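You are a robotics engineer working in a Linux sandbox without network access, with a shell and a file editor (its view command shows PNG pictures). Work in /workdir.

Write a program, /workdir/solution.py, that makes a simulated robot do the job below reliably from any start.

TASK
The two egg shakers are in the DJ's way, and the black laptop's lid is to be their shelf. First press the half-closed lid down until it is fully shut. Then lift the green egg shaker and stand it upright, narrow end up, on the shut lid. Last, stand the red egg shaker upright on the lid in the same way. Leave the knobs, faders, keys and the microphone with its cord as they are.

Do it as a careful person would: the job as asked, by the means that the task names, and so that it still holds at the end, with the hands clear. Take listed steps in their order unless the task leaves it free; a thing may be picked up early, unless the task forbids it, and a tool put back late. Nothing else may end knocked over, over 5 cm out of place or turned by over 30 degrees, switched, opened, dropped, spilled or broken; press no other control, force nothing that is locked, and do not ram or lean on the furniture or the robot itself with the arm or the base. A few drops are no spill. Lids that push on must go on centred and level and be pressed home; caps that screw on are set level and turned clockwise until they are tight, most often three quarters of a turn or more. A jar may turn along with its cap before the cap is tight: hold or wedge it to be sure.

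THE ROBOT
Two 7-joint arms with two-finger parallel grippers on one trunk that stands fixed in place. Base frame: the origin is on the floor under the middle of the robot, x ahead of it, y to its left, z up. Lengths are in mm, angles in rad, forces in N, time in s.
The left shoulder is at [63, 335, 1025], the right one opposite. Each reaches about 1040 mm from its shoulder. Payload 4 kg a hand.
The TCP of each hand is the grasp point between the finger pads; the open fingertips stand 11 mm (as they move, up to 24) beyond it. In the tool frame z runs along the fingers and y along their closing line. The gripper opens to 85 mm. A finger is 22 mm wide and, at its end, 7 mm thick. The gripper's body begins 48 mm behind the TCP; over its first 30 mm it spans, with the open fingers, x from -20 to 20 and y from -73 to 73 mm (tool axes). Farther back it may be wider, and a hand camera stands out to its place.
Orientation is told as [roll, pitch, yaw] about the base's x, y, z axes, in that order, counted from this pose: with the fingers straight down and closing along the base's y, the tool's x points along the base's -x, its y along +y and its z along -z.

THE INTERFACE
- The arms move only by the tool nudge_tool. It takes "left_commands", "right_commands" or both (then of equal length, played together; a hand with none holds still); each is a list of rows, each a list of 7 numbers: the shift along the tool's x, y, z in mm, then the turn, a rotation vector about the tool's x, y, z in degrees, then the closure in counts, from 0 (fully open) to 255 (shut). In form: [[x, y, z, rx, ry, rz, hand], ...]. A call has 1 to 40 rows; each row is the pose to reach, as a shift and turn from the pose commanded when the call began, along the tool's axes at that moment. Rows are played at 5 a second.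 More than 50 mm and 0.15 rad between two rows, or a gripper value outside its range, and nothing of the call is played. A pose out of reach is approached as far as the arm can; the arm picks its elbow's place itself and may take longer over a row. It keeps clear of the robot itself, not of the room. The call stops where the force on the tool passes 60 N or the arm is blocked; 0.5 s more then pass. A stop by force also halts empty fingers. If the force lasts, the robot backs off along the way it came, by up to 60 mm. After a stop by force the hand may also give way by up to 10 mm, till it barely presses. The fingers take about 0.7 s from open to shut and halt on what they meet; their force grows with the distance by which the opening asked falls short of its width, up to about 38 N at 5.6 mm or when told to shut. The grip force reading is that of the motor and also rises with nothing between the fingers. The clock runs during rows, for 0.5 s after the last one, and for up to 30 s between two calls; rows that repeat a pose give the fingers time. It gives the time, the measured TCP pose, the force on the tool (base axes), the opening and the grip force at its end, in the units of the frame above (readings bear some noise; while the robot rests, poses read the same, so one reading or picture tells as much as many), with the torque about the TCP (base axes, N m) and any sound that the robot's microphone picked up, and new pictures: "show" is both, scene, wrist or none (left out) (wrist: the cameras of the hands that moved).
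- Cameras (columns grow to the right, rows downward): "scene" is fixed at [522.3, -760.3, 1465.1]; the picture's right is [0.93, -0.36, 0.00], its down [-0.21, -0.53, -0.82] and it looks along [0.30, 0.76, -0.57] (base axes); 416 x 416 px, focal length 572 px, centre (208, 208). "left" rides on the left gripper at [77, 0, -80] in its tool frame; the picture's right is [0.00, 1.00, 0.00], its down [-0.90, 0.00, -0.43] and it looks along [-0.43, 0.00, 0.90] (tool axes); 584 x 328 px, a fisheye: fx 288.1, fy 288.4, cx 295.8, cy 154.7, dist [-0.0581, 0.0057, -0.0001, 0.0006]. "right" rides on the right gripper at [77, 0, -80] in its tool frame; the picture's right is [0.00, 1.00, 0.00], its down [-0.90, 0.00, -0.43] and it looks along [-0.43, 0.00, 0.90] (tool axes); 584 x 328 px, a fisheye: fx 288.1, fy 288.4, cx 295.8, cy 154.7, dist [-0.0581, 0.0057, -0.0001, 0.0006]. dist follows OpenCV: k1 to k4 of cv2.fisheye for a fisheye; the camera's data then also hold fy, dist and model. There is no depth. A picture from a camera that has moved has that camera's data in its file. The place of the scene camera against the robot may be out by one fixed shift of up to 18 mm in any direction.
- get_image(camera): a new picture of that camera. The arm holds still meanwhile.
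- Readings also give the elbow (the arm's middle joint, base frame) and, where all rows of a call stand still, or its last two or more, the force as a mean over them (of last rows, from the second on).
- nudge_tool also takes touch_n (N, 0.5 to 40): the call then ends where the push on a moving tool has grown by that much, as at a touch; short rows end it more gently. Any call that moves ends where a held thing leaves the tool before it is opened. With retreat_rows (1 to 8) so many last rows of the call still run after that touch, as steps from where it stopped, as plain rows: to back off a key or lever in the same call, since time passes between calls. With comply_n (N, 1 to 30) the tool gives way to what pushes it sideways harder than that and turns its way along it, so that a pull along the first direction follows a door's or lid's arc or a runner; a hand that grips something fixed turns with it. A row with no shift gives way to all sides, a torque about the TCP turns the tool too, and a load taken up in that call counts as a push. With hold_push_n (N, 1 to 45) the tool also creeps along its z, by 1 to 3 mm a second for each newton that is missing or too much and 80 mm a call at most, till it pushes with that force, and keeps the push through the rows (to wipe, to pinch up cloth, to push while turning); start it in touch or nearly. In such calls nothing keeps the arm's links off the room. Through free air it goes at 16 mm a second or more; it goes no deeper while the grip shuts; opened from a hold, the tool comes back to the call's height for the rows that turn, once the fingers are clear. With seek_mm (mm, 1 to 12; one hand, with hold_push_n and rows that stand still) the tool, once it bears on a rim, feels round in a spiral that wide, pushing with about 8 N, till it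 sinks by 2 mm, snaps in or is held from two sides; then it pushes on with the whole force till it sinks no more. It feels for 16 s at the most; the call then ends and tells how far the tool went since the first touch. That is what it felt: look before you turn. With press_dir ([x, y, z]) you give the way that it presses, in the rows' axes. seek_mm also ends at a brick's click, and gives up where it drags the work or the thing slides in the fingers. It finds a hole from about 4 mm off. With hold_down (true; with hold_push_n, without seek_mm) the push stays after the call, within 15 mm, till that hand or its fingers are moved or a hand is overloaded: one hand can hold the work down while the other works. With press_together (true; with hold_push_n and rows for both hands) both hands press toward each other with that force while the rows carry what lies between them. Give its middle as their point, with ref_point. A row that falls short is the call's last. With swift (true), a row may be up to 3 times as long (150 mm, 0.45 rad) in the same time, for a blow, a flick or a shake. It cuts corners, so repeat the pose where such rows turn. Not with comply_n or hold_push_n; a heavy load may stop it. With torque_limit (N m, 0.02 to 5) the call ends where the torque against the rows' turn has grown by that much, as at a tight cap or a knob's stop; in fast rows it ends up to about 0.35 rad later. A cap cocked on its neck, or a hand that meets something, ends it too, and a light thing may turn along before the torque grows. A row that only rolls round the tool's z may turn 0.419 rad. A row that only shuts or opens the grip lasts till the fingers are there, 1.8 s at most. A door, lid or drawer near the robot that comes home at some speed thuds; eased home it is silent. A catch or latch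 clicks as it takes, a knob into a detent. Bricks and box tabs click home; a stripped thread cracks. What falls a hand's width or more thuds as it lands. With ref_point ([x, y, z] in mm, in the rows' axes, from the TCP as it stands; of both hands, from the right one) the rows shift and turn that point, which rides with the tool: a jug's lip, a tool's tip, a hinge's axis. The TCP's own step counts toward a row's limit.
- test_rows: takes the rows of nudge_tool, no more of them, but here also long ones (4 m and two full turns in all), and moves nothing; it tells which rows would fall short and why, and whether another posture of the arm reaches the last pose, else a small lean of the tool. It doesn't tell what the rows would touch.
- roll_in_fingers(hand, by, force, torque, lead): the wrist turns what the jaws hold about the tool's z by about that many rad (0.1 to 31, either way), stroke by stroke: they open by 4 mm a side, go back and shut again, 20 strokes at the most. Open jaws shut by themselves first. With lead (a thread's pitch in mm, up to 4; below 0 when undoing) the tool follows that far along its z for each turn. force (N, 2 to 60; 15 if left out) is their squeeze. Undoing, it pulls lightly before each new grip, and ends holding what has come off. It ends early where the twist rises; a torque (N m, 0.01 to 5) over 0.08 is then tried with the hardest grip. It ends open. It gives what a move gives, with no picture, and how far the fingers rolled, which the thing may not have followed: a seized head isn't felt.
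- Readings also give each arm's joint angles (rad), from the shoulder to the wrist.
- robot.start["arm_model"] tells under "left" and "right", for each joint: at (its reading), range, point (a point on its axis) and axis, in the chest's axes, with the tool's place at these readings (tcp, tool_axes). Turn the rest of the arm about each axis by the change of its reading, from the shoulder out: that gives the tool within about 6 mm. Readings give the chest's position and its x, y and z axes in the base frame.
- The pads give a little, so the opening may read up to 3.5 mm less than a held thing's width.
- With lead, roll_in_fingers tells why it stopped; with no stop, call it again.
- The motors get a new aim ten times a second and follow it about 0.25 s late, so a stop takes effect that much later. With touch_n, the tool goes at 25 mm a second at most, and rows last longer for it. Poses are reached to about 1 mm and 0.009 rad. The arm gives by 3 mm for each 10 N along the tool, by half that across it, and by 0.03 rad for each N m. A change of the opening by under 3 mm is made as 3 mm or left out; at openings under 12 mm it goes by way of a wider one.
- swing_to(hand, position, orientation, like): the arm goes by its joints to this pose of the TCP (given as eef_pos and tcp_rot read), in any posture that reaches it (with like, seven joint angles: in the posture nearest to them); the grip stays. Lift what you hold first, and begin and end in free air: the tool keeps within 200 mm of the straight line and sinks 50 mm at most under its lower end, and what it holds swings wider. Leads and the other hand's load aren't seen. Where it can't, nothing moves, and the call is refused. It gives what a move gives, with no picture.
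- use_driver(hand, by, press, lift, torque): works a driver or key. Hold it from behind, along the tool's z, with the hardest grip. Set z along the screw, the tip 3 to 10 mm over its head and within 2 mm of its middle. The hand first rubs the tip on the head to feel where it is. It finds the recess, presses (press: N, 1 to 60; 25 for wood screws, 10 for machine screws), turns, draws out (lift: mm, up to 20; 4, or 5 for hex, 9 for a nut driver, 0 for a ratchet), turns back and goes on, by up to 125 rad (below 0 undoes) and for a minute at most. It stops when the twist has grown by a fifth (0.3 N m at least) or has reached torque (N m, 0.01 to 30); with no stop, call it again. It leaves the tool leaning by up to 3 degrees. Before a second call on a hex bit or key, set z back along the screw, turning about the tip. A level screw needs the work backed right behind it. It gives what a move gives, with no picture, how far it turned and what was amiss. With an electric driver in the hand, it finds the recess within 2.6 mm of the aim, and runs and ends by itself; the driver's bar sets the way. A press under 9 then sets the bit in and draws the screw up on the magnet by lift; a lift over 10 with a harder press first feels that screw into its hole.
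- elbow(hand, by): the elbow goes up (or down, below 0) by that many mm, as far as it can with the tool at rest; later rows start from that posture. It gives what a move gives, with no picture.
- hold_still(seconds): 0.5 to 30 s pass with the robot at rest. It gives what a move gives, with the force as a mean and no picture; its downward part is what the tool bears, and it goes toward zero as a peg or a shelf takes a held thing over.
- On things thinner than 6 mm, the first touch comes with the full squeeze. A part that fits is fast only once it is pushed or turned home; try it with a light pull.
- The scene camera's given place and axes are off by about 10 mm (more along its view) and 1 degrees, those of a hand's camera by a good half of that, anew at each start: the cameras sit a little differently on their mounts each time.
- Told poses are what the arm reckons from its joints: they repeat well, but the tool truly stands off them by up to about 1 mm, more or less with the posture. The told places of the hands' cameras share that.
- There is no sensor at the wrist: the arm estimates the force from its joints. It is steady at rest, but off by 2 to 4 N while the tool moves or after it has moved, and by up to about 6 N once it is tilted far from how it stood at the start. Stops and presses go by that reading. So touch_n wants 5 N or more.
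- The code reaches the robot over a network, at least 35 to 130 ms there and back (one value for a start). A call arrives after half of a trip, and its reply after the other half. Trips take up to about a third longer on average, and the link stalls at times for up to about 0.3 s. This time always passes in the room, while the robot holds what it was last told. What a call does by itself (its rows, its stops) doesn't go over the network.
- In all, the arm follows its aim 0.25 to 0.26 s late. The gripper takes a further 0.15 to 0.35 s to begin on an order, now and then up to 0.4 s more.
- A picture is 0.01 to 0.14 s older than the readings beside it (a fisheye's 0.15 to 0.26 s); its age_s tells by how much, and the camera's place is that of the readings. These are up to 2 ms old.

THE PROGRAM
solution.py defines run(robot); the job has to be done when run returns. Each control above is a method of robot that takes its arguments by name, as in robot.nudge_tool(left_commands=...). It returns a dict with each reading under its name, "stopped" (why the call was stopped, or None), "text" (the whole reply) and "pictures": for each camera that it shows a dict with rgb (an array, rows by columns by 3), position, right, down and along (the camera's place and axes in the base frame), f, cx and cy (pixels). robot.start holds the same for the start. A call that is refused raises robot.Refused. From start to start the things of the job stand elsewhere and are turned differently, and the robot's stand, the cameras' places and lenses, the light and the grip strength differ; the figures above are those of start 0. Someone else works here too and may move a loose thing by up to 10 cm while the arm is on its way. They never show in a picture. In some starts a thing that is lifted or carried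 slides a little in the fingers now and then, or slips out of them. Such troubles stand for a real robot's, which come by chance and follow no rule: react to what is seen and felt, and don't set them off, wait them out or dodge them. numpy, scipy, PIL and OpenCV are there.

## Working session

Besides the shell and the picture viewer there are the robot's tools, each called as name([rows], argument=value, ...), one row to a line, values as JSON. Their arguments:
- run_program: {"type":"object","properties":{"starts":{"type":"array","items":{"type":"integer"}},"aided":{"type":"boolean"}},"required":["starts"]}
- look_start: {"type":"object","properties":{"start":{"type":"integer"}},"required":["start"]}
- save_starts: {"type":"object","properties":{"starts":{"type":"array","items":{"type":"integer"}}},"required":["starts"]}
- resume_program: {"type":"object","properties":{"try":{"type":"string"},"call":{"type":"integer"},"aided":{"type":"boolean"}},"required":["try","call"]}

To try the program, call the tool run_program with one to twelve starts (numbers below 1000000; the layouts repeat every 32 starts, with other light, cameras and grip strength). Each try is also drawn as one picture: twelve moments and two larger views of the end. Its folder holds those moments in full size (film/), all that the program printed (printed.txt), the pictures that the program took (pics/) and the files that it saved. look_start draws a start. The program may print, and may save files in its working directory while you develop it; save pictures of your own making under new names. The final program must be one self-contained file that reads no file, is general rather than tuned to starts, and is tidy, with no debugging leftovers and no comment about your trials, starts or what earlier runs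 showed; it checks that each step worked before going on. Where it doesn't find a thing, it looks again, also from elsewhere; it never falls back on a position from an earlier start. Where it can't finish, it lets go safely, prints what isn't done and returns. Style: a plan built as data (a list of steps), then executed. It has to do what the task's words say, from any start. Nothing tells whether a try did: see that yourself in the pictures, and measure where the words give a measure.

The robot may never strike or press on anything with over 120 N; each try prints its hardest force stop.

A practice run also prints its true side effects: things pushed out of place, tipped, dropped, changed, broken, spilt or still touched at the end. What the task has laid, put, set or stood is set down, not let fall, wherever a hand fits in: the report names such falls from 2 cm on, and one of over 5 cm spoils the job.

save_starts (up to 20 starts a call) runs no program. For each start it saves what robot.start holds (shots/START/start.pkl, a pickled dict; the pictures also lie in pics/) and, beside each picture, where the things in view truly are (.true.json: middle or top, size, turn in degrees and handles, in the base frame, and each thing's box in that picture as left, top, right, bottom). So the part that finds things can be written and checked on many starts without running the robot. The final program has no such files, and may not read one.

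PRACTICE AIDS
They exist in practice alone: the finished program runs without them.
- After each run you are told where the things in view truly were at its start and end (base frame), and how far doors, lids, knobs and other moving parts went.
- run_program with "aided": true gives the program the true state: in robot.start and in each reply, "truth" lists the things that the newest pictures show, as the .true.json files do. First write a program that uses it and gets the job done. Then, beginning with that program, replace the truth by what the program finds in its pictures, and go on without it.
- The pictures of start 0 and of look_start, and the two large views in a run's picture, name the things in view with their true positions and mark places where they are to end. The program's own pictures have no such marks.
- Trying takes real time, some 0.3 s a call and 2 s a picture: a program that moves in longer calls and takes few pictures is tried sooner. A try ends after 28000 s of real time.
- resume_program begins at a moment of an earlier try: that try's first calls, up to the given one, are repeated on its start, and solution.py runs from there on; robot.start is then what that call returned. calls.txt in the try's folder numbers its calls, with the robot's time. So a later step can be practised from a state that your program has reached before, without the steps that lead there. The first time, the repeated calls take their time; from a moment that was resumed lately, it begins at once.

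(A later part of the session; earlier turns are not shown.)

View /workdir/dev/m0.png

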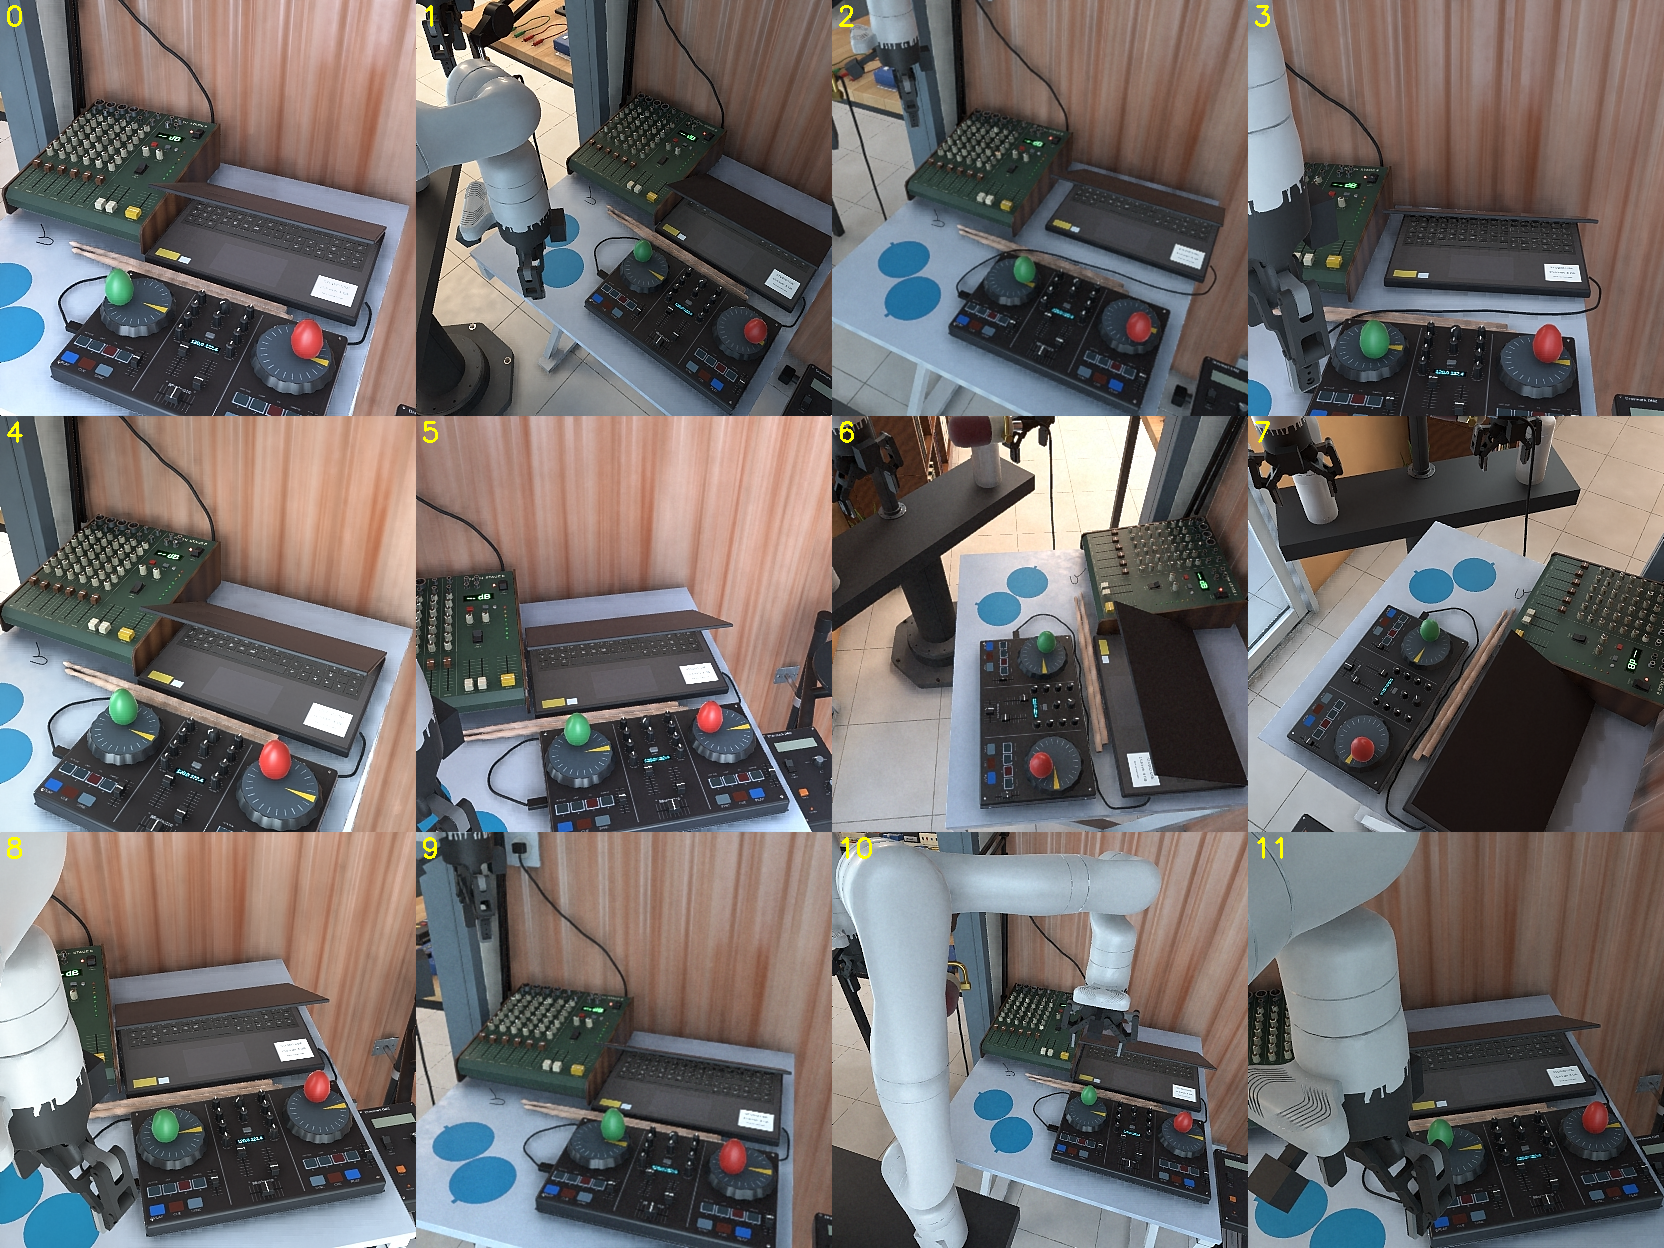

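```bash
cd /workdir; cat > dev/summ.py <<'E'
import pickle, json, numpy as np, cv2
names={}
for i in range(32):
    s=pickle.load(open(f'shots/{i}/start.pkl','rb'))
    th={}
    for c in ['scene','left','right']:
        for t in json.load(open(f'shots/{i}/pics/000_{c}.true.json'))['things']:
            th[(t['name'],tuple(t['centre']))]=t
            names.setdefault(t['name'],(i,t))
    f=lambda v:' '.join('%d'%x for x in v)
    g=lambda n:[t for (m,c),t in th.items() if m==n]
    print(i,'L',f(s['left_eef_pos']),'R',f(s['right_eef_pos']),'| lap',[(f(t['centre'][:2]),t['yaw']) for t in g('laptop')],[t['now'] for t in g('laptop lid')],'egg',[f(t['centre']) for t in g('egg shaker')],'mic',[f(t['centre']) for t in g('broadcast microphone')], 'Rj',np.round(s['right_joint angles'],1))
for n,(i,t) in names.items():
    if 'mixer ch' in n or 'controller' in n: continue
    print(i,n,t['centre'],t.get('size'))
E
python3 dev/summ.py
```

```text
0 L 499 334 1083 R 442 -317 1083 | lap [('902 -62', -45.0)] [30.0] egg ['626 -139 879', '832 -322 879'] mic [] Rj [ 2.2 -0.7  1.4  1.6  0.7  1.7  2.4]
1 L 366 84 1262 R 486 -241 1074 | lap [('938 -27', -45.0)] [30.0] egg ['682 -88 879', '870 -297 879'] mic ['407 25 1203'] Rj [-0.5  0.5 -1.2  1.4  0.5  1.5  2.5]
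2 L 530 117 1091 R 386 -250 1176 | lap [('979 -43', -45.0)] [29.3] egg ['671 -161 879', '815 -346 879'] mic [] Rj [ 2.1 -0.3  1.4  1.4  0.3  1.8  2.5]
3 L 364 93 1053 R 468 -351 1112 | lap [('977 -30', -42.0)] [29.3] egg ['647 -169 879', '832 -322 879'] mic [] Rj [ 0.7  0.3  1.2  1.4 -0.3  1.6 -2.7]
4 L 366 82 1182 R 470 -272 1084 | lap [('938 -97', -45.0)] [30.0] egg ['687 -170 879', '855 -329 879'] mic ['407 -46 1203'] Rj [-0.7  0.5 -1.3  1.4  0.5  1.6  2.5]
5 L 369 70 1182 R 393 -238 1127 | lap [('973 -62', -45.0)] [30.0] egg ['737 -133 879', '880 -294 879'] mic ['443 -11 1203'] Rj [ 2.2 -0.4  1.4  1.6  0.4  1.6  2.4]
6 L 443 122 1102 R 389 -243 1148 | lap [('973 -62', -45.0)] [30.0] egg ['715 -134 879', '878 -341 879'] mic ['445 -12 1203'] Rj [-0.8  0.4 -1.6  1.4  0.4  1.7  2.5]
7 L 362 102 1052 R 445 -310 1123 | lap [('902 -62', -45.0)] [30.0] egg ['631 -138 879', '842 -316 879'] mic ['372 -11 1203'] Rj [-0.8  0.5 -1.5  1.4  0.5  1.7  2.6]
8 L 363 97 1052 R 382 -254 1137 | lap [('902 -62', -45.0)] [30.0] egg ['640 -146 879', '839 -301 879'] mic [] Rj [-0.9  0.4 -1.6  1.5  0.4  1.7  2.4]
9 L 539 62 1176 R 361 -284 1142 | lap [('902 -62', -45.0)] [30.0] egg ['671 -156 879', '800 -313 879'] mic ['372 -11 1203'] Rj [-1.1  0.4 -1.8  1.5  0.4  1.7  2.5]
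10 L 375 -24 1123 R 370 -562 1100 | lap [('644 -682', -90.0)] [30.0] egg ['431 -562 879', '419 -796 879'] mic ['305 -271 1203'] Rj [-0.4  0.2  0.3  1.5 -0.1  1.5 -2.4]
11 L 367 79 1262 R 389 -244 1150 | lap [('938 -27', -45.0)] [30.0] egg ['681 -94 879', '853 -281 879'] mic ['407 25 1203'] Rj [-0.4  0.1 -0.8  1.4  0.1  1.6  2.8]
12 L 371 59 1130 R 419 -346 1142 | lap [('938 -97', -45.0)] [30.0] egg ['659 -205 879', '853 -352 879'] mic ['407 -46 1203'] Rj [ 2.1 -0.6  1.3  1.5  0.6  1.8  2.5]
13 L 536 88 1115 R 465 -282 1086 | lap [('966 -32', -46.0)] [29.3] egg ['636 -145 879', '817 -316 879'] mic [] Rj [-0.7  0.6 -1.4  1.4  0.5  1.6  2.5]
14 L 499 335 1095 R 441 -317 1094 | lap [('955 -133', -49.0)] [29.3] egg ['634 -247 879', '839 -401 879'] mic ['372 -81 1203'] Rj [-0.9  0.6 -1.6  1.5  0.6  1.7  2.4]
15 L 499 335 1089 R 482 -419 1088 | lap [('902 -133', -45.0)] [30.0] egg ['633 -240 879', '810 -365 879'] mic [] Rj [ 0.4  0.4  0.9  1.4 -0.3  1.5 -2.6]
16 L 360 107 1052 R 447 -308 1096 | lap [('902 -62', -45.0)] [30.0] egg ['627 -148 879', '804 -319 879'] mic ['372 -11 1203'] Rj [ 2.2 -0.5  1.6  1.5  0.5  1.6  2.6]
17 L 373 335 1129 R 379 -260 1172 | lap [('972 -97', -49.0)] [28.3] egg ['644 -126 879', '805 -295 879'] mic ['372 -11 1203'] Rj [ 2.2 -0.5  1.2  1.4  0.5  1.9  2.3]
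18 L 360 106 1171 R 388 -247 1160 | lap [('1002 -67', -52.0)] [28.8] egg ['643 -206 879', '796 -373 879'] mic ['372 -81 1203'] Rj [-0.8  0.4 -1.5  1.4  0.4  1.7  2.5]
19 L 538 75 1120 R 450 -303 1083 | lap [('902 -62', -45.0)] [30.0] egg ['635 -171 879', '793 -331 879'] mic [] Rj [-0.8  0.6 -1.5  1.5  0.6  1.6  2.5]
20 L 370 69 1262 R 336 -168 1182 | lap [('938 -27', -45.0)] [30.0] egg ['674 -102 879', '853 -281 879'] mic ['407 25 1203'] Rj [ 0.4  0.  -0.1  1.4  0.   1.7  2.6]
21 L 369 69 1157 R 432 -330 1097 | lap [('973 -62', -45.0)] [30.0] egg ['720 -151 879', '900 -319 879'] mic ['443 -11 1203'] Rj [-0.9  0.7 -1.7  1.5  0.7  1.7  2.4]
22 L 374 335 1148 R 393 -240 1148 | lap [('983 -54', -56.0)] [29.3] egg ['649 -151 879', '832 -317 879'] mic [] Rj [-0.8  0.4 -1.5  1.4  0.4  1.7  2.5]
23 L 356 119 1145 R 389 -244 1149 | lap [('938 -27', -45.0)] [30.0] egg ['678 -125 879', '859 -264 879'] mic ['407 25 1203'] Rj [-0.4  0.1 -0.8  1.4  0.1  1.6  2.8]
24 L 533 103 1124 R 355 -290 1167 | lap [('902 -62', -45.0)] [30.0] egg ['672 -136 879', '817 -316 879'] mic ['372 -11 1203'] Rj [ 2.1 -0.6  1.1  1.5  0.5  1.9  2.2]
25 L 368 78 1136 R 432 -330 1129 | lap [('938 -97', -45.0)] [30.0] egg ['686 -205 879', '842 -368 879'] mic ['407 -46 1203'] Rj [ 2.1 -0.6  1.3  1.5  0.6  1.8  2.4]
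26 L 526 134 1115 R 420 -345 1145 | lap [('902 -62', -45.0)] [30.0] egg ['649 -151 879', '819 -342 879'] mic ['372 -11 1203'] Rj [ 1.1  0.4  1.6  1.5 -0.4  1.7 -2.6]
27 L 359 111 1167 R 407 -213 1149 | lap [('973 -62', -45.0)] [30.0] egg ['709 -175 879', '868 -295 879'] mic ['443 -11 1203'] Rj [-0.3  0.2 -0.7  1.4  0.1  1.6  2.7]
28 L 369 71 1182 R 435 -325 1075 | lap [('938 -97', -45.0)] [30.0] egg ['684 -186 879', '881 -348 879'] mic ['407 -46 1203'] Rj [-0.9  0.6 -1.6  1.6  0.6  1.6  2.5]
29 L 371 61 1182 R 397 -231 1154 | lap [('1008 -99', -56.0)] [29.3] egg ['664 -180 879', '837 -343 879'] mic ['407 -46 1203'] Rj [-0.7  0.3 -1.4  1.4  0.3  1.7  2.5]
30 L 535 93 1134 R 472 -358 1119 | lap [('902 -62', -45.0)] [30.0] egg ['629 -161 879', '806 -339 879'] mic ['372 -11 1203'] Rj [ 0.8  0.4  1.4  1.4 -0.4  1.7 -2.6]
31 L 373 335 1129 R 425 -390 1153 | lap [('902 -133', -45.0)] [30.0] egg ['653 -250 879', '795 -397 879'] mic ['372 -81 1203'] Rj [ 0.9  0.4  1.5  1.4 -0.4  1.7 -2.5]
0 laptop lid [913.0, -52.0, 885.0] None
0 egg shaker [626.0, -139.0, 879.0] [42.0, 42.0, 56.0]
0 laptop [902.0, -62.0, 810.0] [362.0, 236.0, 20.0]
1 microphone yoke [439.0, 48.0, 1234.0] None
1 broadcast microphone [407.0, 25.0, 1203.0] None
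1 microphone boom arm [521.0, 195.0, 1334.0] None
2 mixer monitor fader [645.0, 84.0, 873.0] None
3 jog wheel cover [452.0, 20.0, 800.0] [120.0, 111.0, 1.0]
3 twist tie [543.0, 124.0, 802.0] [51.0, 60.0, 6.0]
4 left jog wheel [684.0, -186.0, 844.0] None
9 mixer echo return fader [661.0, 68.0, 873.0] None
9 mixer main fader [692.0, 37.0, 873.0] None
```

View /workdir/dev/m12.png

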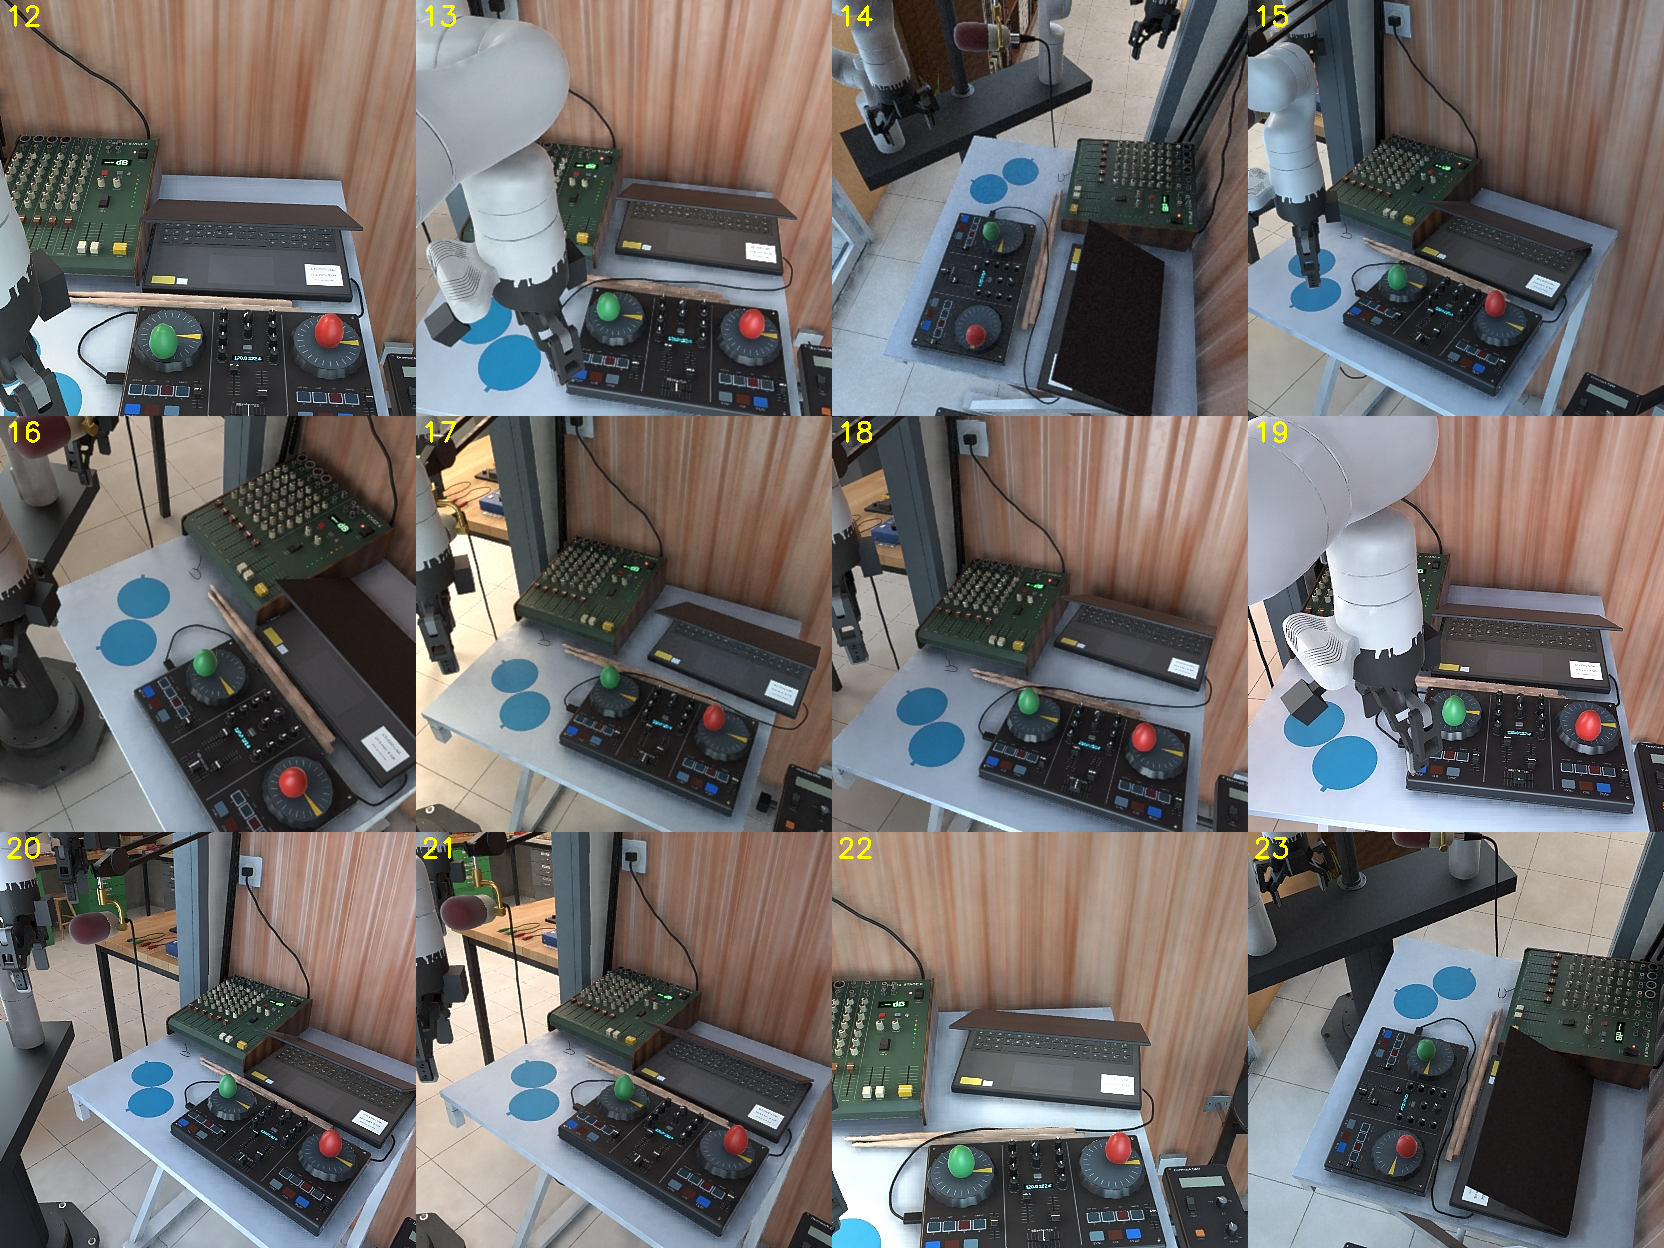

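View /workdir/dev/m24.png

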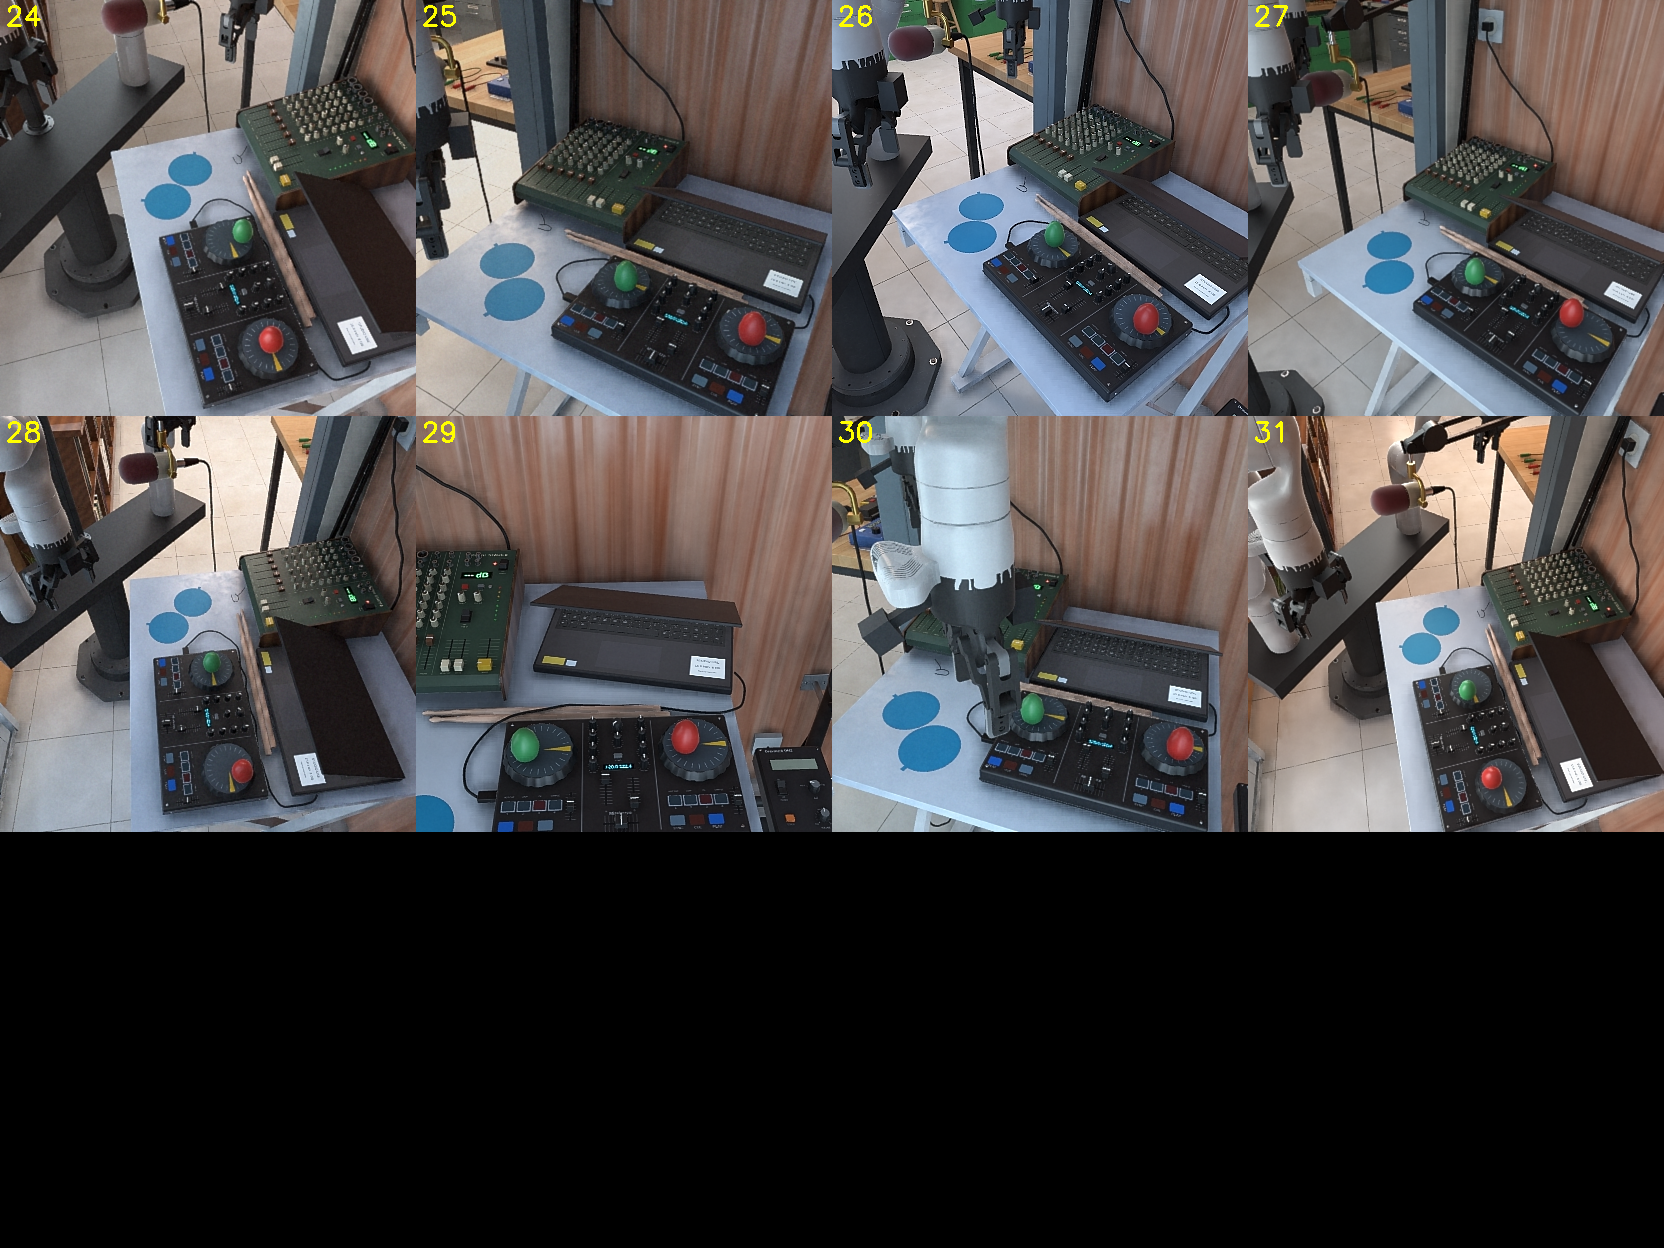

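```bash
cd /workdir; cat > dev/kin.py <<'E'
import pickle, json, numpy as np
from scipy.spatial.transform import Rotation as Rot
def load(i): return pickle.load(open(f'/workdir/shots/{i}/start.pkl','rb'))
def truth(i):
    th={}
    for c in ['scene','left','right']:
        for t in json.load(open(f'/workdir/shots/{i}/pics/000_{c}.true.json'))['things']:
            th[(t['name'],tuple(t['centre']))]=t
    return list(th.values())
if __name__=='__main__':
  for i in range(32):
    s=load(i); m=s['arm_model']['right']; P=np.array(m['point'])
    T=truth(i); lap=[t for t in T if t['name']=='laptop'][0]; eggs=[t for t in T if t['name']=='egg shaker']
    sh=P[1]+[0,0,1025]
    print(i,np.round(s['right_elbow']),np.round(np.linalg.norm(P[3]-P[1])),np.round(np.linalg.norm(P[5]-P[3])),np.round(np.linalg.norm(m['tcp']-P[5])),
      'dlap %.0f'%np.hypot(*(np.array(lap['centre'])-sh)[:2]),['%.0f'%np.hypot(*(np.array(e['centre'])-sh)[:2]) for e in eggs], s['pictures']['right']['f'],s['pictures']['right']['rgb'].shape,s['pictures']['right'].get('model'))
E
python3 dev/kin.py
python3 - <<'E'
import sys; sys.path.insert(0,'/workdir/dev')
from kin import *
import cv2
ims=[load(i)['pictures']['right']['rgb'][:,:,::-1] for i in (0,1,10,14,20,29)]
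cv2.imwrite('/workdir/dev/v.png',np.vstack([np.hstack(ims[r*2:r*2+2]) for r in range(3)]))
E
```

```text
0 [ 225. -541. 1350.] 421.0 314.0 310.0 dlap 878 ['592', '768'] 288.1 (328, 584, 3) fisheye
1 [ 241. -437. 1389.] 421.0 314.0 310.0 dlap 933 ['671', '813'] 288.1 (328, 584, 3) fisheye
2 [ 139. -436. 1424.] 421.0 314.0 310.0 dlap 958 ['629', '751'] 288.1 (328, 584, 3) fisheye
3 [ 175. -237. 1419.] 421.0 314.0 310.0 dlap 963 ['606', '768'] 288.1 (328, 584, 3) fisheye
4 [ 222. -466. 1389.] 421.0 314.0 310.0 dlap 913 ['651', '798'] 288.1 (328, 584, 3) fisheye
5 [ 168. -458. 1411.] 421.0 314.0 310.0 dlap 946 ['700', '816'] 288.1 (328, 584, 3) fisheye
6 [ 151. -445. 1419.] 421.0 314.0 310.0 dlap 956 ['689', '822'] 288.1 (328, 584, 3) fisheye
7 [ 183. -481. 1398.] 421.0 314.0 310.0 dlap 889 ['607', '786'] 288.1 (328, 584, 3) fisheye
8 [ 147. -461. 1415.] 421.0 314.0 310.0 dlap 889 ['613', '784'] 288.1 (328, 584, 3) fisheye
9 [ 124. -487. 1410.] 421.0 314.0 310.0 dlap 889 ['641', '745'] 288.1 (328, 584, 3) fisheye
10 [ 127. -365. 1439.] 421.0 314.0 310.0 dlap 681 ['437', '586'] 288.1 (328, 584, 3) fisheye
11 [  94. -354. 1444.] 421.0 314.0 310.0 dlap 933 ['668', '797'] 288.1 (328, 584, 3) fisheye
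12 [ 178. -533. 1374.] 421.0 314.0 310.0 dlap 903 ['607', '789'] 288.1 (328, 584, 3) fisheye
13 [ 218. -478. 1386.] 421.0 314.0 310.0 dlap 958 ['610', '761'] 288.1 (328, 584, 3) fisheye
14 [ 208. -524. 1368.] 421.0 314.0 310.0 dlap 921 ['585', '786'] 288.1 (328, 584, 3) fisheye
15 [ 204. -277. 1417.] 421.0 314.0 310.0 dlap 864 ['579', '749'] 288.1 (328, 584, 3) fisheye
16 [ 185. -481. 1397.] 421.0 314.0 310.0 dlap 879 ['590', '740'] 288.1 (328, 584, 3) fisheye
17 [ 189. -494. 1391.] 421.0 314.0 310.0 dlap 936 ['613', '741'] 288.1 (328, 584, 3) fisheye
18 [ 145. -441. 1422.] 421.0 314.0 310.0 dlap 983 ['601', '741'] 288.1 (328, 584, 3) fisheye
19 [ 208. -503. 1379.] 421.0 314.0 310.0 dlap 888 ['601', '737'] 288.1 (328, 584, 3) fisheye
20 [  71. -331. 1445.] 421.0 314.0 310.0 dlap 928 ['655', '793'] 288.1 (328, 584, 3) fisheye
21 [ 206. -542. 1358.] 421.0 314.0 310.0 dlap 957 ['689', '844'] 288.1 (328, 584, 3) fisheye
22 [ 155. -443. 1419.] 421.0 314.0 310.0 dlap 968 ['620', '776'] 288.1 (328, 584, 3) fisheye
23 [  94. -354. 1444.] 421.0 314.0 310.0 dlap 933 ['655', '804'] 288.1 (328, 584, 3) fisheye
24 [ 173. -527. 1379.] 421.0 314.0 310.0 dlap 878 ['637', '752'] 288.1 (328, 584, 3) fisheye
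25 [ 203. -532. 1365.] 421.0 314.0 310.0 dlap 903 ['633', '779'] 288.1 (328, 584, 3) fisheye
26 [ 146. -195. 1414.] 421.0 314.0 310.0 dlap 880 ['612', '754'] 288.1 (328, 584, 3) fisheye
27 [ 128. -355. 1439.] 421.0 314.0 310.0 dlap 954 ['670', '810'] 288.1 (328, 584, 3) fisheye
28 [ 196. -528. 1370.] 421.0 314.0 310.0 dlap 913 ['645', '825'] 288.1 (328, 584, 3) fisheye
29 [ 153. -426. 1424.] 421.0 314.0 310.0 dlap 980 ['627', '781'] 288.1 (328, 584, 3) fisheye
30 [ 195. -210. 1405.] 421.0 314.0 310.0 dlap 881 ['591', '742'] 288.1 (328, 584, 3) fisheye
31 [ 164. -220. 1418.] 421.0 314.0 310.0 dlap 861 ['595', '734'] 288.1 (328, 584, 3) fisheye
```

View /workdir/dev/v.png

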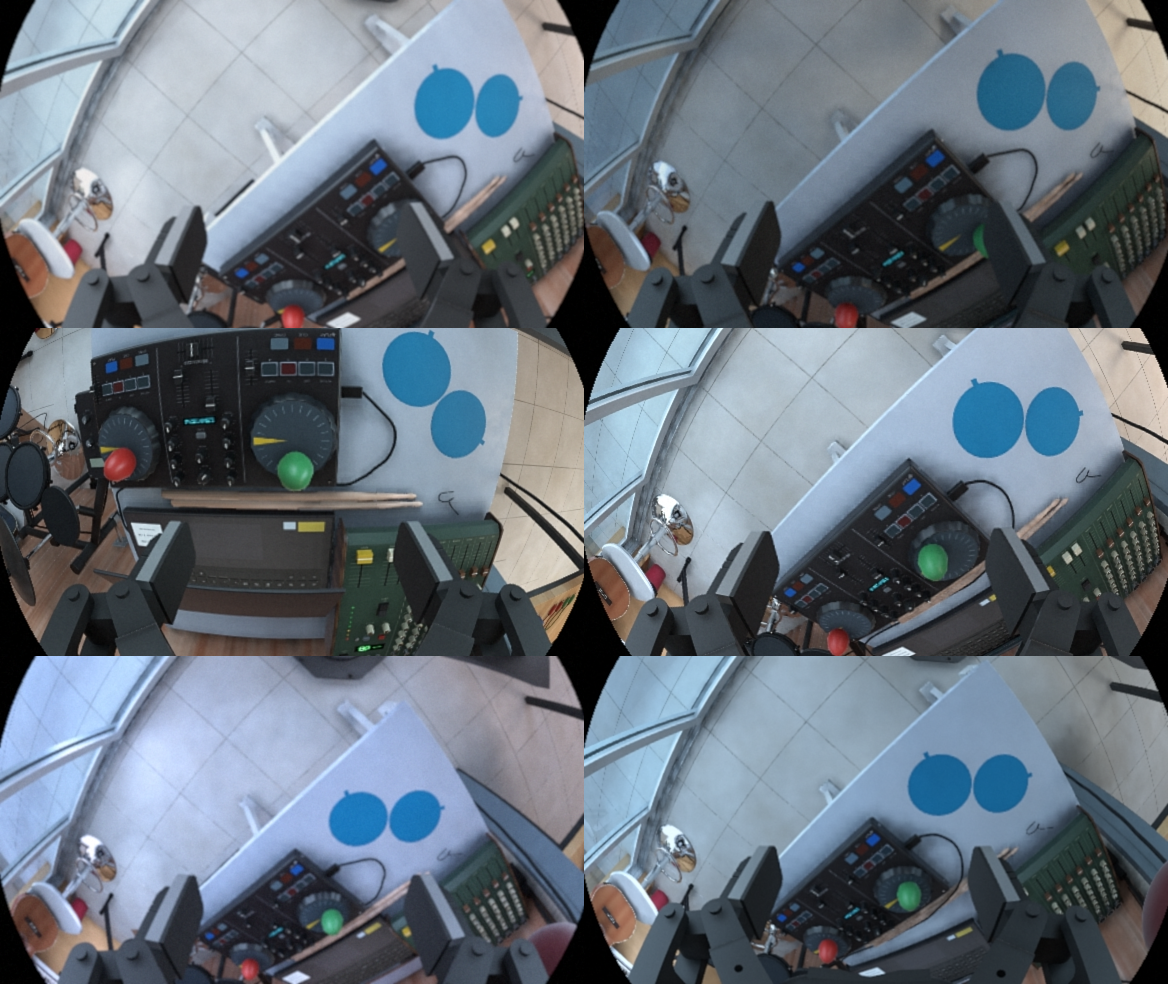

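```bash
cd /workdir; cat > dev/motion.py <<'E'
import numpy as np
from scipy.spatial.transform import Rotation as Rot
from scipy.optimize import least_squares

UP = np.array([0.0, 0.0, 1.0])
R_DOWN = np.diag([-1.0, 1.0, -1.0])

def unit(v):
    return np.asarray(v, float) / np.linalg.norm(v)

def attitude(heading, tilt):
    c, s, ch, sh = np.cos(tilt), np.sin(tilt), np.cos(heading), np.sin(heading)
    return np.array([[c * ch, sh, s * ch], [c * sh, -ch, s * sh], [s, 0.0, -c]])

class Kin:
    def __init__(self, start):
        m = start['arm_model']['right']
        A = np.array(start['chest axes']).T
        o = np.array(start['chest position'])
        self.at = np.array(m['at']); self.lim = np.array(m['range'])
        self.pt = np.array(m['point']) @ A.T + o
        self.ax = np.array([unit(a) for a in m['axis']]) @ A.T
        self.tcp = A @ np.array(m['tcp']) + o
        self.R = A @ np.array(m['tool_axes']).T
        self.shoulder = self.pt[1]
    def fk(self, q):
        R = np.eye(3); t = np.zeros(3); pts = []
        Rs = Rot.from_rotvec(self.ax * (np.asarray(q) - self.at)[:, None]).as_matrix()
        for Rj, p in zip(Rs, self.pt):
            pts.append(R @ p + t)
            t = t + R @ (p - Rj @ p); R = R @ Rj
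        return R @ self.tcp + t, R @ self.R, np.array(pts)
    def ik(self, p, R, seed, w=None):
        seed = np.array(seed, float)
        w = np.ones(7) if w is None else np.array(w, float)
        def res(q):
            pp, RR, _ = self.fk(q)
            return np.r_[pp - p, 300 * Rot.from_matrix(RR @ R.T).as_rotvec(), 0.5 * w * (q - seed)]
        return least_squares(res, np.clip(seed, self.lim[:, 0] + .06, self.lim[:, 1] - .06), bounds=(self.lim[:, 0] + .05, self.lim[:, 1] - .05)).x
E
cat > dev/t1.py <<'E'
import sys; sys.path.insert(0,'/workdir/dev')
from kin import *; from motion import *
np.set_printoptions(precision=2,suppress=True,linewidth=200)
for i in (0,3,5,7,10,20,31):
    s=load(i); k=Kin(s); q0=np.array(s['right_joint angles'])
    T=truth(i); eggs=[np.array(t['centre']) for t in T if t['name']=='egg shaker']
    d=eggs[1]-k.shoulder; az=np.arctan2(d[1],d[0])
    p=k.shoulder+[560*np.cos(az),560*np.sin(az),60]; R=attitude(az+.2,0.4)
    q=k.ik(p,R,[az-.4,.5,-.6,1.4,.3,1.0,0])
    print(i,q0,q)
    for f in np.linspace(0,1,7):
        pp,RR,P=k.fk(q0+(q-q0)*f); print('   ',pp.round(),P[3].round(),P[5].round(),RR[:,0])
E
python3 dev/t1.py
```

```text
0 [ 2.2  -0.7   1.37  1.58  0.69  1.69  2.36] [-0.46  0.4  -0.64  1.39  0.22  1.03  0.04]
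    [ 442. -316. 1083.] [ 225. -540. 1350.] [ 441. -316. 1393.] [-1. -0. -0.]
    [ 435. -331. 1186.] [ 105. -529. 1393.] [ 342. -342. 1481.] [-0.82  0.52 -0.24]
    [ 431. -310. 1250.] [  32. -462. 1423.] [ 280. -295. 1520.] [-0.45  0.84 -0.3 ]
    [ 458. -274. 1255.] [  25. -380. 1441.] [ 292. -229. 1512.] [-0.06  0.98 -0.21]
    [ 515. -257. 1208.] [  75. -329. 1445.] [ 362. -203. 1471.] [ 0.32  0.95 -0.01]
    [ 576. -275. 1137.] [ 149. -337. 1436.] [ 448. -244. 1418.] [0.67 0.71 0.23]
    [ 624. -323. 1085.] [ 201. -408. 1413.] [ 507. -348. 1370.] [0.9  0.19 0.39]
3 [ 0.74  0.35  1.16  1.41 -0.32  1.58 -2.75] [-0.47  0.4  -0.64  1.39  0.22  1.03  0.06]
    [ 469. -351. 1112.] [ 175. -237. 1419.] [ 468. -351. 1422.] [-1. -0. -0.]
    [ 492. -361. 1084.] [ 193. -259. 1418.] [ 494. -348. 1393.] [-0.85 -0.53  0.03]
    [ 516. -365. 1061.] [ 207. -285. 1417.] [ 511. -347. 1370.] [-0.44 -0.9   0.05]
    [ 542. -363. 1047.] [ 214. -315. 1416.] [ 521. -347. 1355.] [ 0.11 -0.99  0.06]
    [ 569. -355. 1044.] [ 216. -346. 1415.] [ 523. -347. 1350.] [ 0.62 -0.78  0.11]
    [ 597. -342. 1055.] [ 211. -378. 1415.] [ 518. -349. 1355.] [ 0.91 -0.33  0.23]
    [ 623. -325. 1085.] [ 200. -409. 1414.] [ 506. -351. 1370.] [0.9  0.2  0.39]
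5 [ 2.21 -0.42  1.44  1.55  0.42  1.64  2.39] [-0.43  0.4  -0.64  1.39  0.22  1.03  0.04]
    [ 393. -238. 1128.] [ 168. -457. 1411.] [ 392. -238. 1437.] [-1. -0. -0.]
    [ 407. -240. 1187.] [  91. -439. 1430.] [ 333. -246. 1487.] [-0.85  0.48 -0.2 ]
    [ 430. -228. 1214.] [  53. -388. 1442.] [ 309. -214. 1499.] [-0.51  0.82 -0.26]
    [ 471. -216. 1204.] [  63. -335. 1446.] [ 336. -182. 1480.] [-0.11  0.98 -0.18]
    [ 525. -222. 1163.] [ 111. -312. 1442.] [ 398. -183. 1442.] [0.29 0.96 0.  ]
    [ 579. -252. 1113.] [ 168. -335. 1431.] [ 465. -235. 1401.] [0.67 0.71 0.22]
    [ 624. -304. 1085.] [ 203. -403. 1414.] [ 507. -333. 1370.] [0.89 0.22 0.39]
7 [-0.83  0.5  -1.46  1.4   0.5   1.67  2.59] [-0.48  0.38 -0.65  1.42  0.21  1.02  0.06]
    [ 446. -311. 1123.] [ 183. -481. 1398.] [ 446. -311. 1432.] [-1. -0. -0.]
    [ 472. -301. 1108.] [ 188. -468. 1401.] [ 460. -313. 1417.] [-0.89  0.46 -0.02]
    [ 499. -295. 1096.] [ 191. -455. 1405.] [ 472. -316. 1403.] [-0.58  0.82  0.  ]
    [ 527. -294. 1086.] [ 193. -443. 1408.] [ 482. -321. 1391.] [-0.13  0.99  0.07]
    [ 556. -298. 1081.] [ 194. -430. 1411.] [ 490. -328. 1382.] [0.34 0.93 0.17]
    [ 586. -307. 1080.] [ 194. -418. 1414.] [ 495. -337. 1375.] [0.71 0.64 0.29]
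    [ 616. -321. 1085.] [ 193. -406. 1417.] [ 498. -348. 1370.] [0.9  0.2  0.39]
10 [-0.41  0.18  0.3   1.49 -0.05  1.48 -2.44] [-1.4   0.4  -0.64  1.4   0.21  1.03  0.06]
    [ 370. -563. 1101.] [ 127. -365. 1439.] [ 370. -563. 1410.] [-1. -0. -0.]
    [ 380. -598. 1090.] [ 133. -383. 1436.] [ 373. -583. 1399.] [-0.92 -0.4  -0.  ]
    [ 389. -633. 1081.] [ 133. -404. 1432.] [ 372. -605. 1389.] [-0.68 -0.73  0.03]
    [ 396. -668. 1075.] [ 129. -426. 1429.] [ 365. -628. 1380.] [-0.34 -0.94  0.09]
    [ 401. -704. 1072.] [ 119. -448. 1424.] [ 353. -652. 1373.] [ 0.05 -0.98  0.18]
    [ 404. -739. 1075.] [ 103. -470. 1419.] [ 335. -676. 1370.] [ 0.42 -0.86  0.28]
    [ 403. -776. 1085.] [  81. -488. 1414.] [ 311. -698. 1370.] [ 0.7  -0.6   0.39]
20 [ 0.39  0.02 -0.14  1.4   0.    1.72  2.61] [-0.43  0.4  -0.64  1.4   0.21  1.02  0.06]
    [ 336. -168. 1182.] [  71. -331. 1445.] [ 336. -169. 1491.] [-1. -0. -0.]
    [ 389. -174. 1162.] [  95. -326. 1444.] [ 371. -177. 1471.] [-0.89  0.46 -0.05]
    [ 441. -187. 1143.] [ 121. -328. 1441.] [ 405. -194. 1451.] [-0.57  0.82 -0.05]
    [ 490. -206. 1125.] [ 146. -337. 1437.] [ 436. -218. 1430.] [-0.14  0.99  0.01]
    [ 537. -231. 1109.] [ 168. -353. 1431.] [ 464. -249. 1409.] [0.32 0.94 0.13]
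    [ 581. -261. 1095.] [ 188. -374. 1423.] [ 488. -286. 1389.] [0.69 0.67 0.28]
    [ 621. -297. 1085.] [ 202. -402. 1414.] [ 505. -329. 1370.] [0.89 0.24 0.39]
31 [ 0.89  0.35  1.54  1.4  -0.36  1.72 -2.54] [-0.57  0.4  -0.64  1.39  0.22  1.03  0.05]
    [ 425. -390. 1154.] [ 165. -220. 1417.] [ 425. -390. 1463.] [-1.  0. -0.]
    [ 455. -409. 1115.] [ 189. -245. 1416.] [ 467. -391. 1423.] [-0.86 -0.5   0.06]
    [ 485. -421. 1080.] [ 207. -276. 1415.] [ 498. -393. 1388.] [-0.48 -0.87  0.1 ]
    [ 517. -424. 1054.] [ 217. -311. 1415.] [ 516. -394. 1362.] [ 0.05 -0.99  0.1 ]
    [ 551. -418. 1042.] [ 218. -349. 1414.] [ 522. -395. 1350.] [ 0.56 -0.82  0.11]
    [ 587. -403. 1050.] [ 210. -387. 1414.] [ 518. -396. 1352.] [ 0.89 -0.41  0.21]
    [ 622. -382. 1085.] [ 192. -423. 1413.] [ 502. -396. 1370.] [0.92 0.1  0.39]
```

```bash
cd /workdir; cat > dev/aided.py <<'E'
import pickle
np.set_printoptions(precision=2, suppress=True, linewidth=200)
class Arm:
    def __init__(self, robot):
        self.robot = robot; self.kin = Kin(robot.start); self.last = robot.start; self.grip = 0; self.log = []
    @property
    def p(self): return np.array(self.last['right_eef_pos'])
    @property
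    def R(self): return Rot.from_euler('xyz', self.last['right_tcp_rot']).as_matrix() @ R_DOWN
    @property
    def q(self): return np.array(self.last['right_joint angles'])
    def note(self, tag):
        r = self.last
        print(tag, 't', r['time_s'], 'p', self.p, 'F', r['right_contact_force'], 'gap', r['right_finger_gap'], r['right_grasp_force'], 'q', self.q, 'el', r['right_elbow'], r['stopped'], [l for l in r['text'].split('\n') if not l.startswith(('left_','right_','chest','time_s'))])
        self.log.append((tag, r))
    def go(self, tag, poses, grip=None, step=30., turn=0.1, hold=0, **kw):
        if grip is not None: self.grip = grip
        p0, R0 = self.p, self.R
        rows = []; a, A = p0, R0
        for b, B in poses:
            rv = Rot.from_matrix(A.T @ B).as_rotvec()
            n = max(1, int(np.ceil(max(np.linalg.norm(b - a) / step, np.linalg.norm(rv) / turn))))
            for f in np.arange(1, n + 1) / n:
                Rf = A @ Rot.from_rotvec(rv * f).as_matrix()
                rows.append([*(R0.T @ (a + (b - a) * f - p0)), *np.degrees(Rot.from_matrix(R0.T @ Rf).as_rotvec()), self.grip])
            a, A = b, B
        rows += [rows[-1]] * hold
        self.last = self.robot.nudge_tool(right_commands=[[float(x) for x in r] for r in rows], **kw)
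        self.note(tag)
        return self.last
    def swing(self, p, R, seed):
        q = self.kin.ik(p, R, seed)
        self.last = self.robot.swing_to(hand='right', position=[float(x) for x in p], orientation=[float(x) for x in Rot.from_matrix(R @ R_DOWN).as_euler('xyz')], like=[float(x) for x in q])
        print('want', q); self.note('swing')

def run(robot):
    arm = Arm(robot); S = arm.kin.shoulder
    T = robot.start['truth']
    if isinstance(T, dict): T = T['things']
    get = lambda n: [t for t in T if t['name'] == n]
    eggs = sorted({tuple(t['centre']) for t in get('egg shaker')}, key=lambda c: -c[1])
    eggs = [np.array(e) for e in eggs]
    lid = get('laptop lid')[0]; lap = get('laptop')[0]
    azi = lambda p: np.arctan2(p[1] - S[1], p[0] - S[0])
    pol = lambda az, r, z: np.array([S[0] + r * np.cos(az), S[1] + r * np.sin(az), z])
    az = azi(eggs[1])
    arm.go('stage', [(pol(az - .15, 420, 1100), arm.R)])
    arm.swing(pol(az - .1, 560, 1085), attitude(az, .4), [az - .5, .5, -.6, 1.4, .3, 1.0, 0])
    c = np.array(lap['centre']); yaw = np.radians(lap['yaw'])
    u = np.array([np.cos(yaw), np.sin(yaw), 0]); v = np.cross(UP, u)
    a2 = azi(c); dist = np.hypot(*(c - S)[:2])
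    arm.go('look1', [(pol(az + .1, dist - 250, 1080), attitude(a2, .6))], show='both', hold=2)
    arm.go('look2', [(pol(a2 - .05, dist - 120, 1060), attitude(a2, .75))], show='both', hold=2)
    def tilt_for(p, lo):
        for t in np.radians(np.arange(lo, 66, 1.)):
            if np.linalg.norm(p - 310 * attitude(azi(p), t)[:, 2] - S) < 705: break
        return t
    piv = np.array(lid['pivot']) - 20 * u
    tip = lambda a, r=190: piv + r * (-v * np.cos(a) + UP * np.sin(a)) + 3 * UP
    t = max(tilt_for(tip(a) - 0, 15) for a in (0, .55, .7)); R = attitude(azi(tip(0)), t)
    print('tilt', np.degrees(t))
    off = -24 * R[:, 2] + 8 * UP
    arm.go('abovelid', [(tip(.52) + off + 40 * UP, R)], grip=255, show='wrist')
    arm.go('touch', [(tip(.52) + off + 10 * UP, R)], step=10)
    for a in (.45, .35, .25, .15, .08, .03, 0, -.02):
        arm.go('arc %.2f' % a, [(tip(a) + off, R)], step=8, hold=2)
    arm.go('press', [(arm.p - 10 * UP, R)], step=2, touch_n=12, show='both')
    arm.go('up', [(arm.p + 60 * UP, R)])
    arm.go('look3', [(pol(a2 - .05, dist - 120, 1060), attitude(a2, .75))], grip=0, show='both', hold=2)
    for e, uu in zip(eggs, (-80, 25)):
        goal = c + uu * u - 55 * v; goal[2] = 828 + 28
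        t = tilt_for(goal + 40 * UP, 20); print('tilt', np.degrees(t))
        R = attitude(azi(e), t); g = e + 0 * UP
        arm.go('pre', [(g - 90 * R[:, 2] + 30 * UP, R)], show='wrist', hold=2, grip=0)
        arm.go('pre2', [(g - 45 * R[:, 2], R)], show='wrist', hold=2)
        arm.go('at', [(g, R)], step=12, show='wrist', hold=2)
        arm.go('close', [(arm.p, R)], grip=150, show='wrist', hold=2)
        arm.go('lift', [(g + 50 * UP, R)], step=15, show='both')
        R2 = attitude(azi(goal), t)
        arm.go('carry', [(np.r_[goal[:2], g[2] + 50], R2), (goal + 10 * UP, R2)], step=20, show='wrist', hold=2)
        arm.go('down', [(goal - 10 * UP, R2)], step=1.5, touch_n=5, show='wrist')
        arm.go('open', [(arm.p, R2)], grip=60, show='wrist', hold=2)
        arm.go('back', [(arm.p - 60 * R2[:, 2] + 30 * UP, R2), (arm.p - 80 * R2[:, 2] + 80 * UP, R2)], step=15, show='both')
    pickle.dump(arm.log, open('log.pkl', 'wb'))
E
cat dev/motion.py dev/aided.py > solution.py
```

```text
(no output)
```

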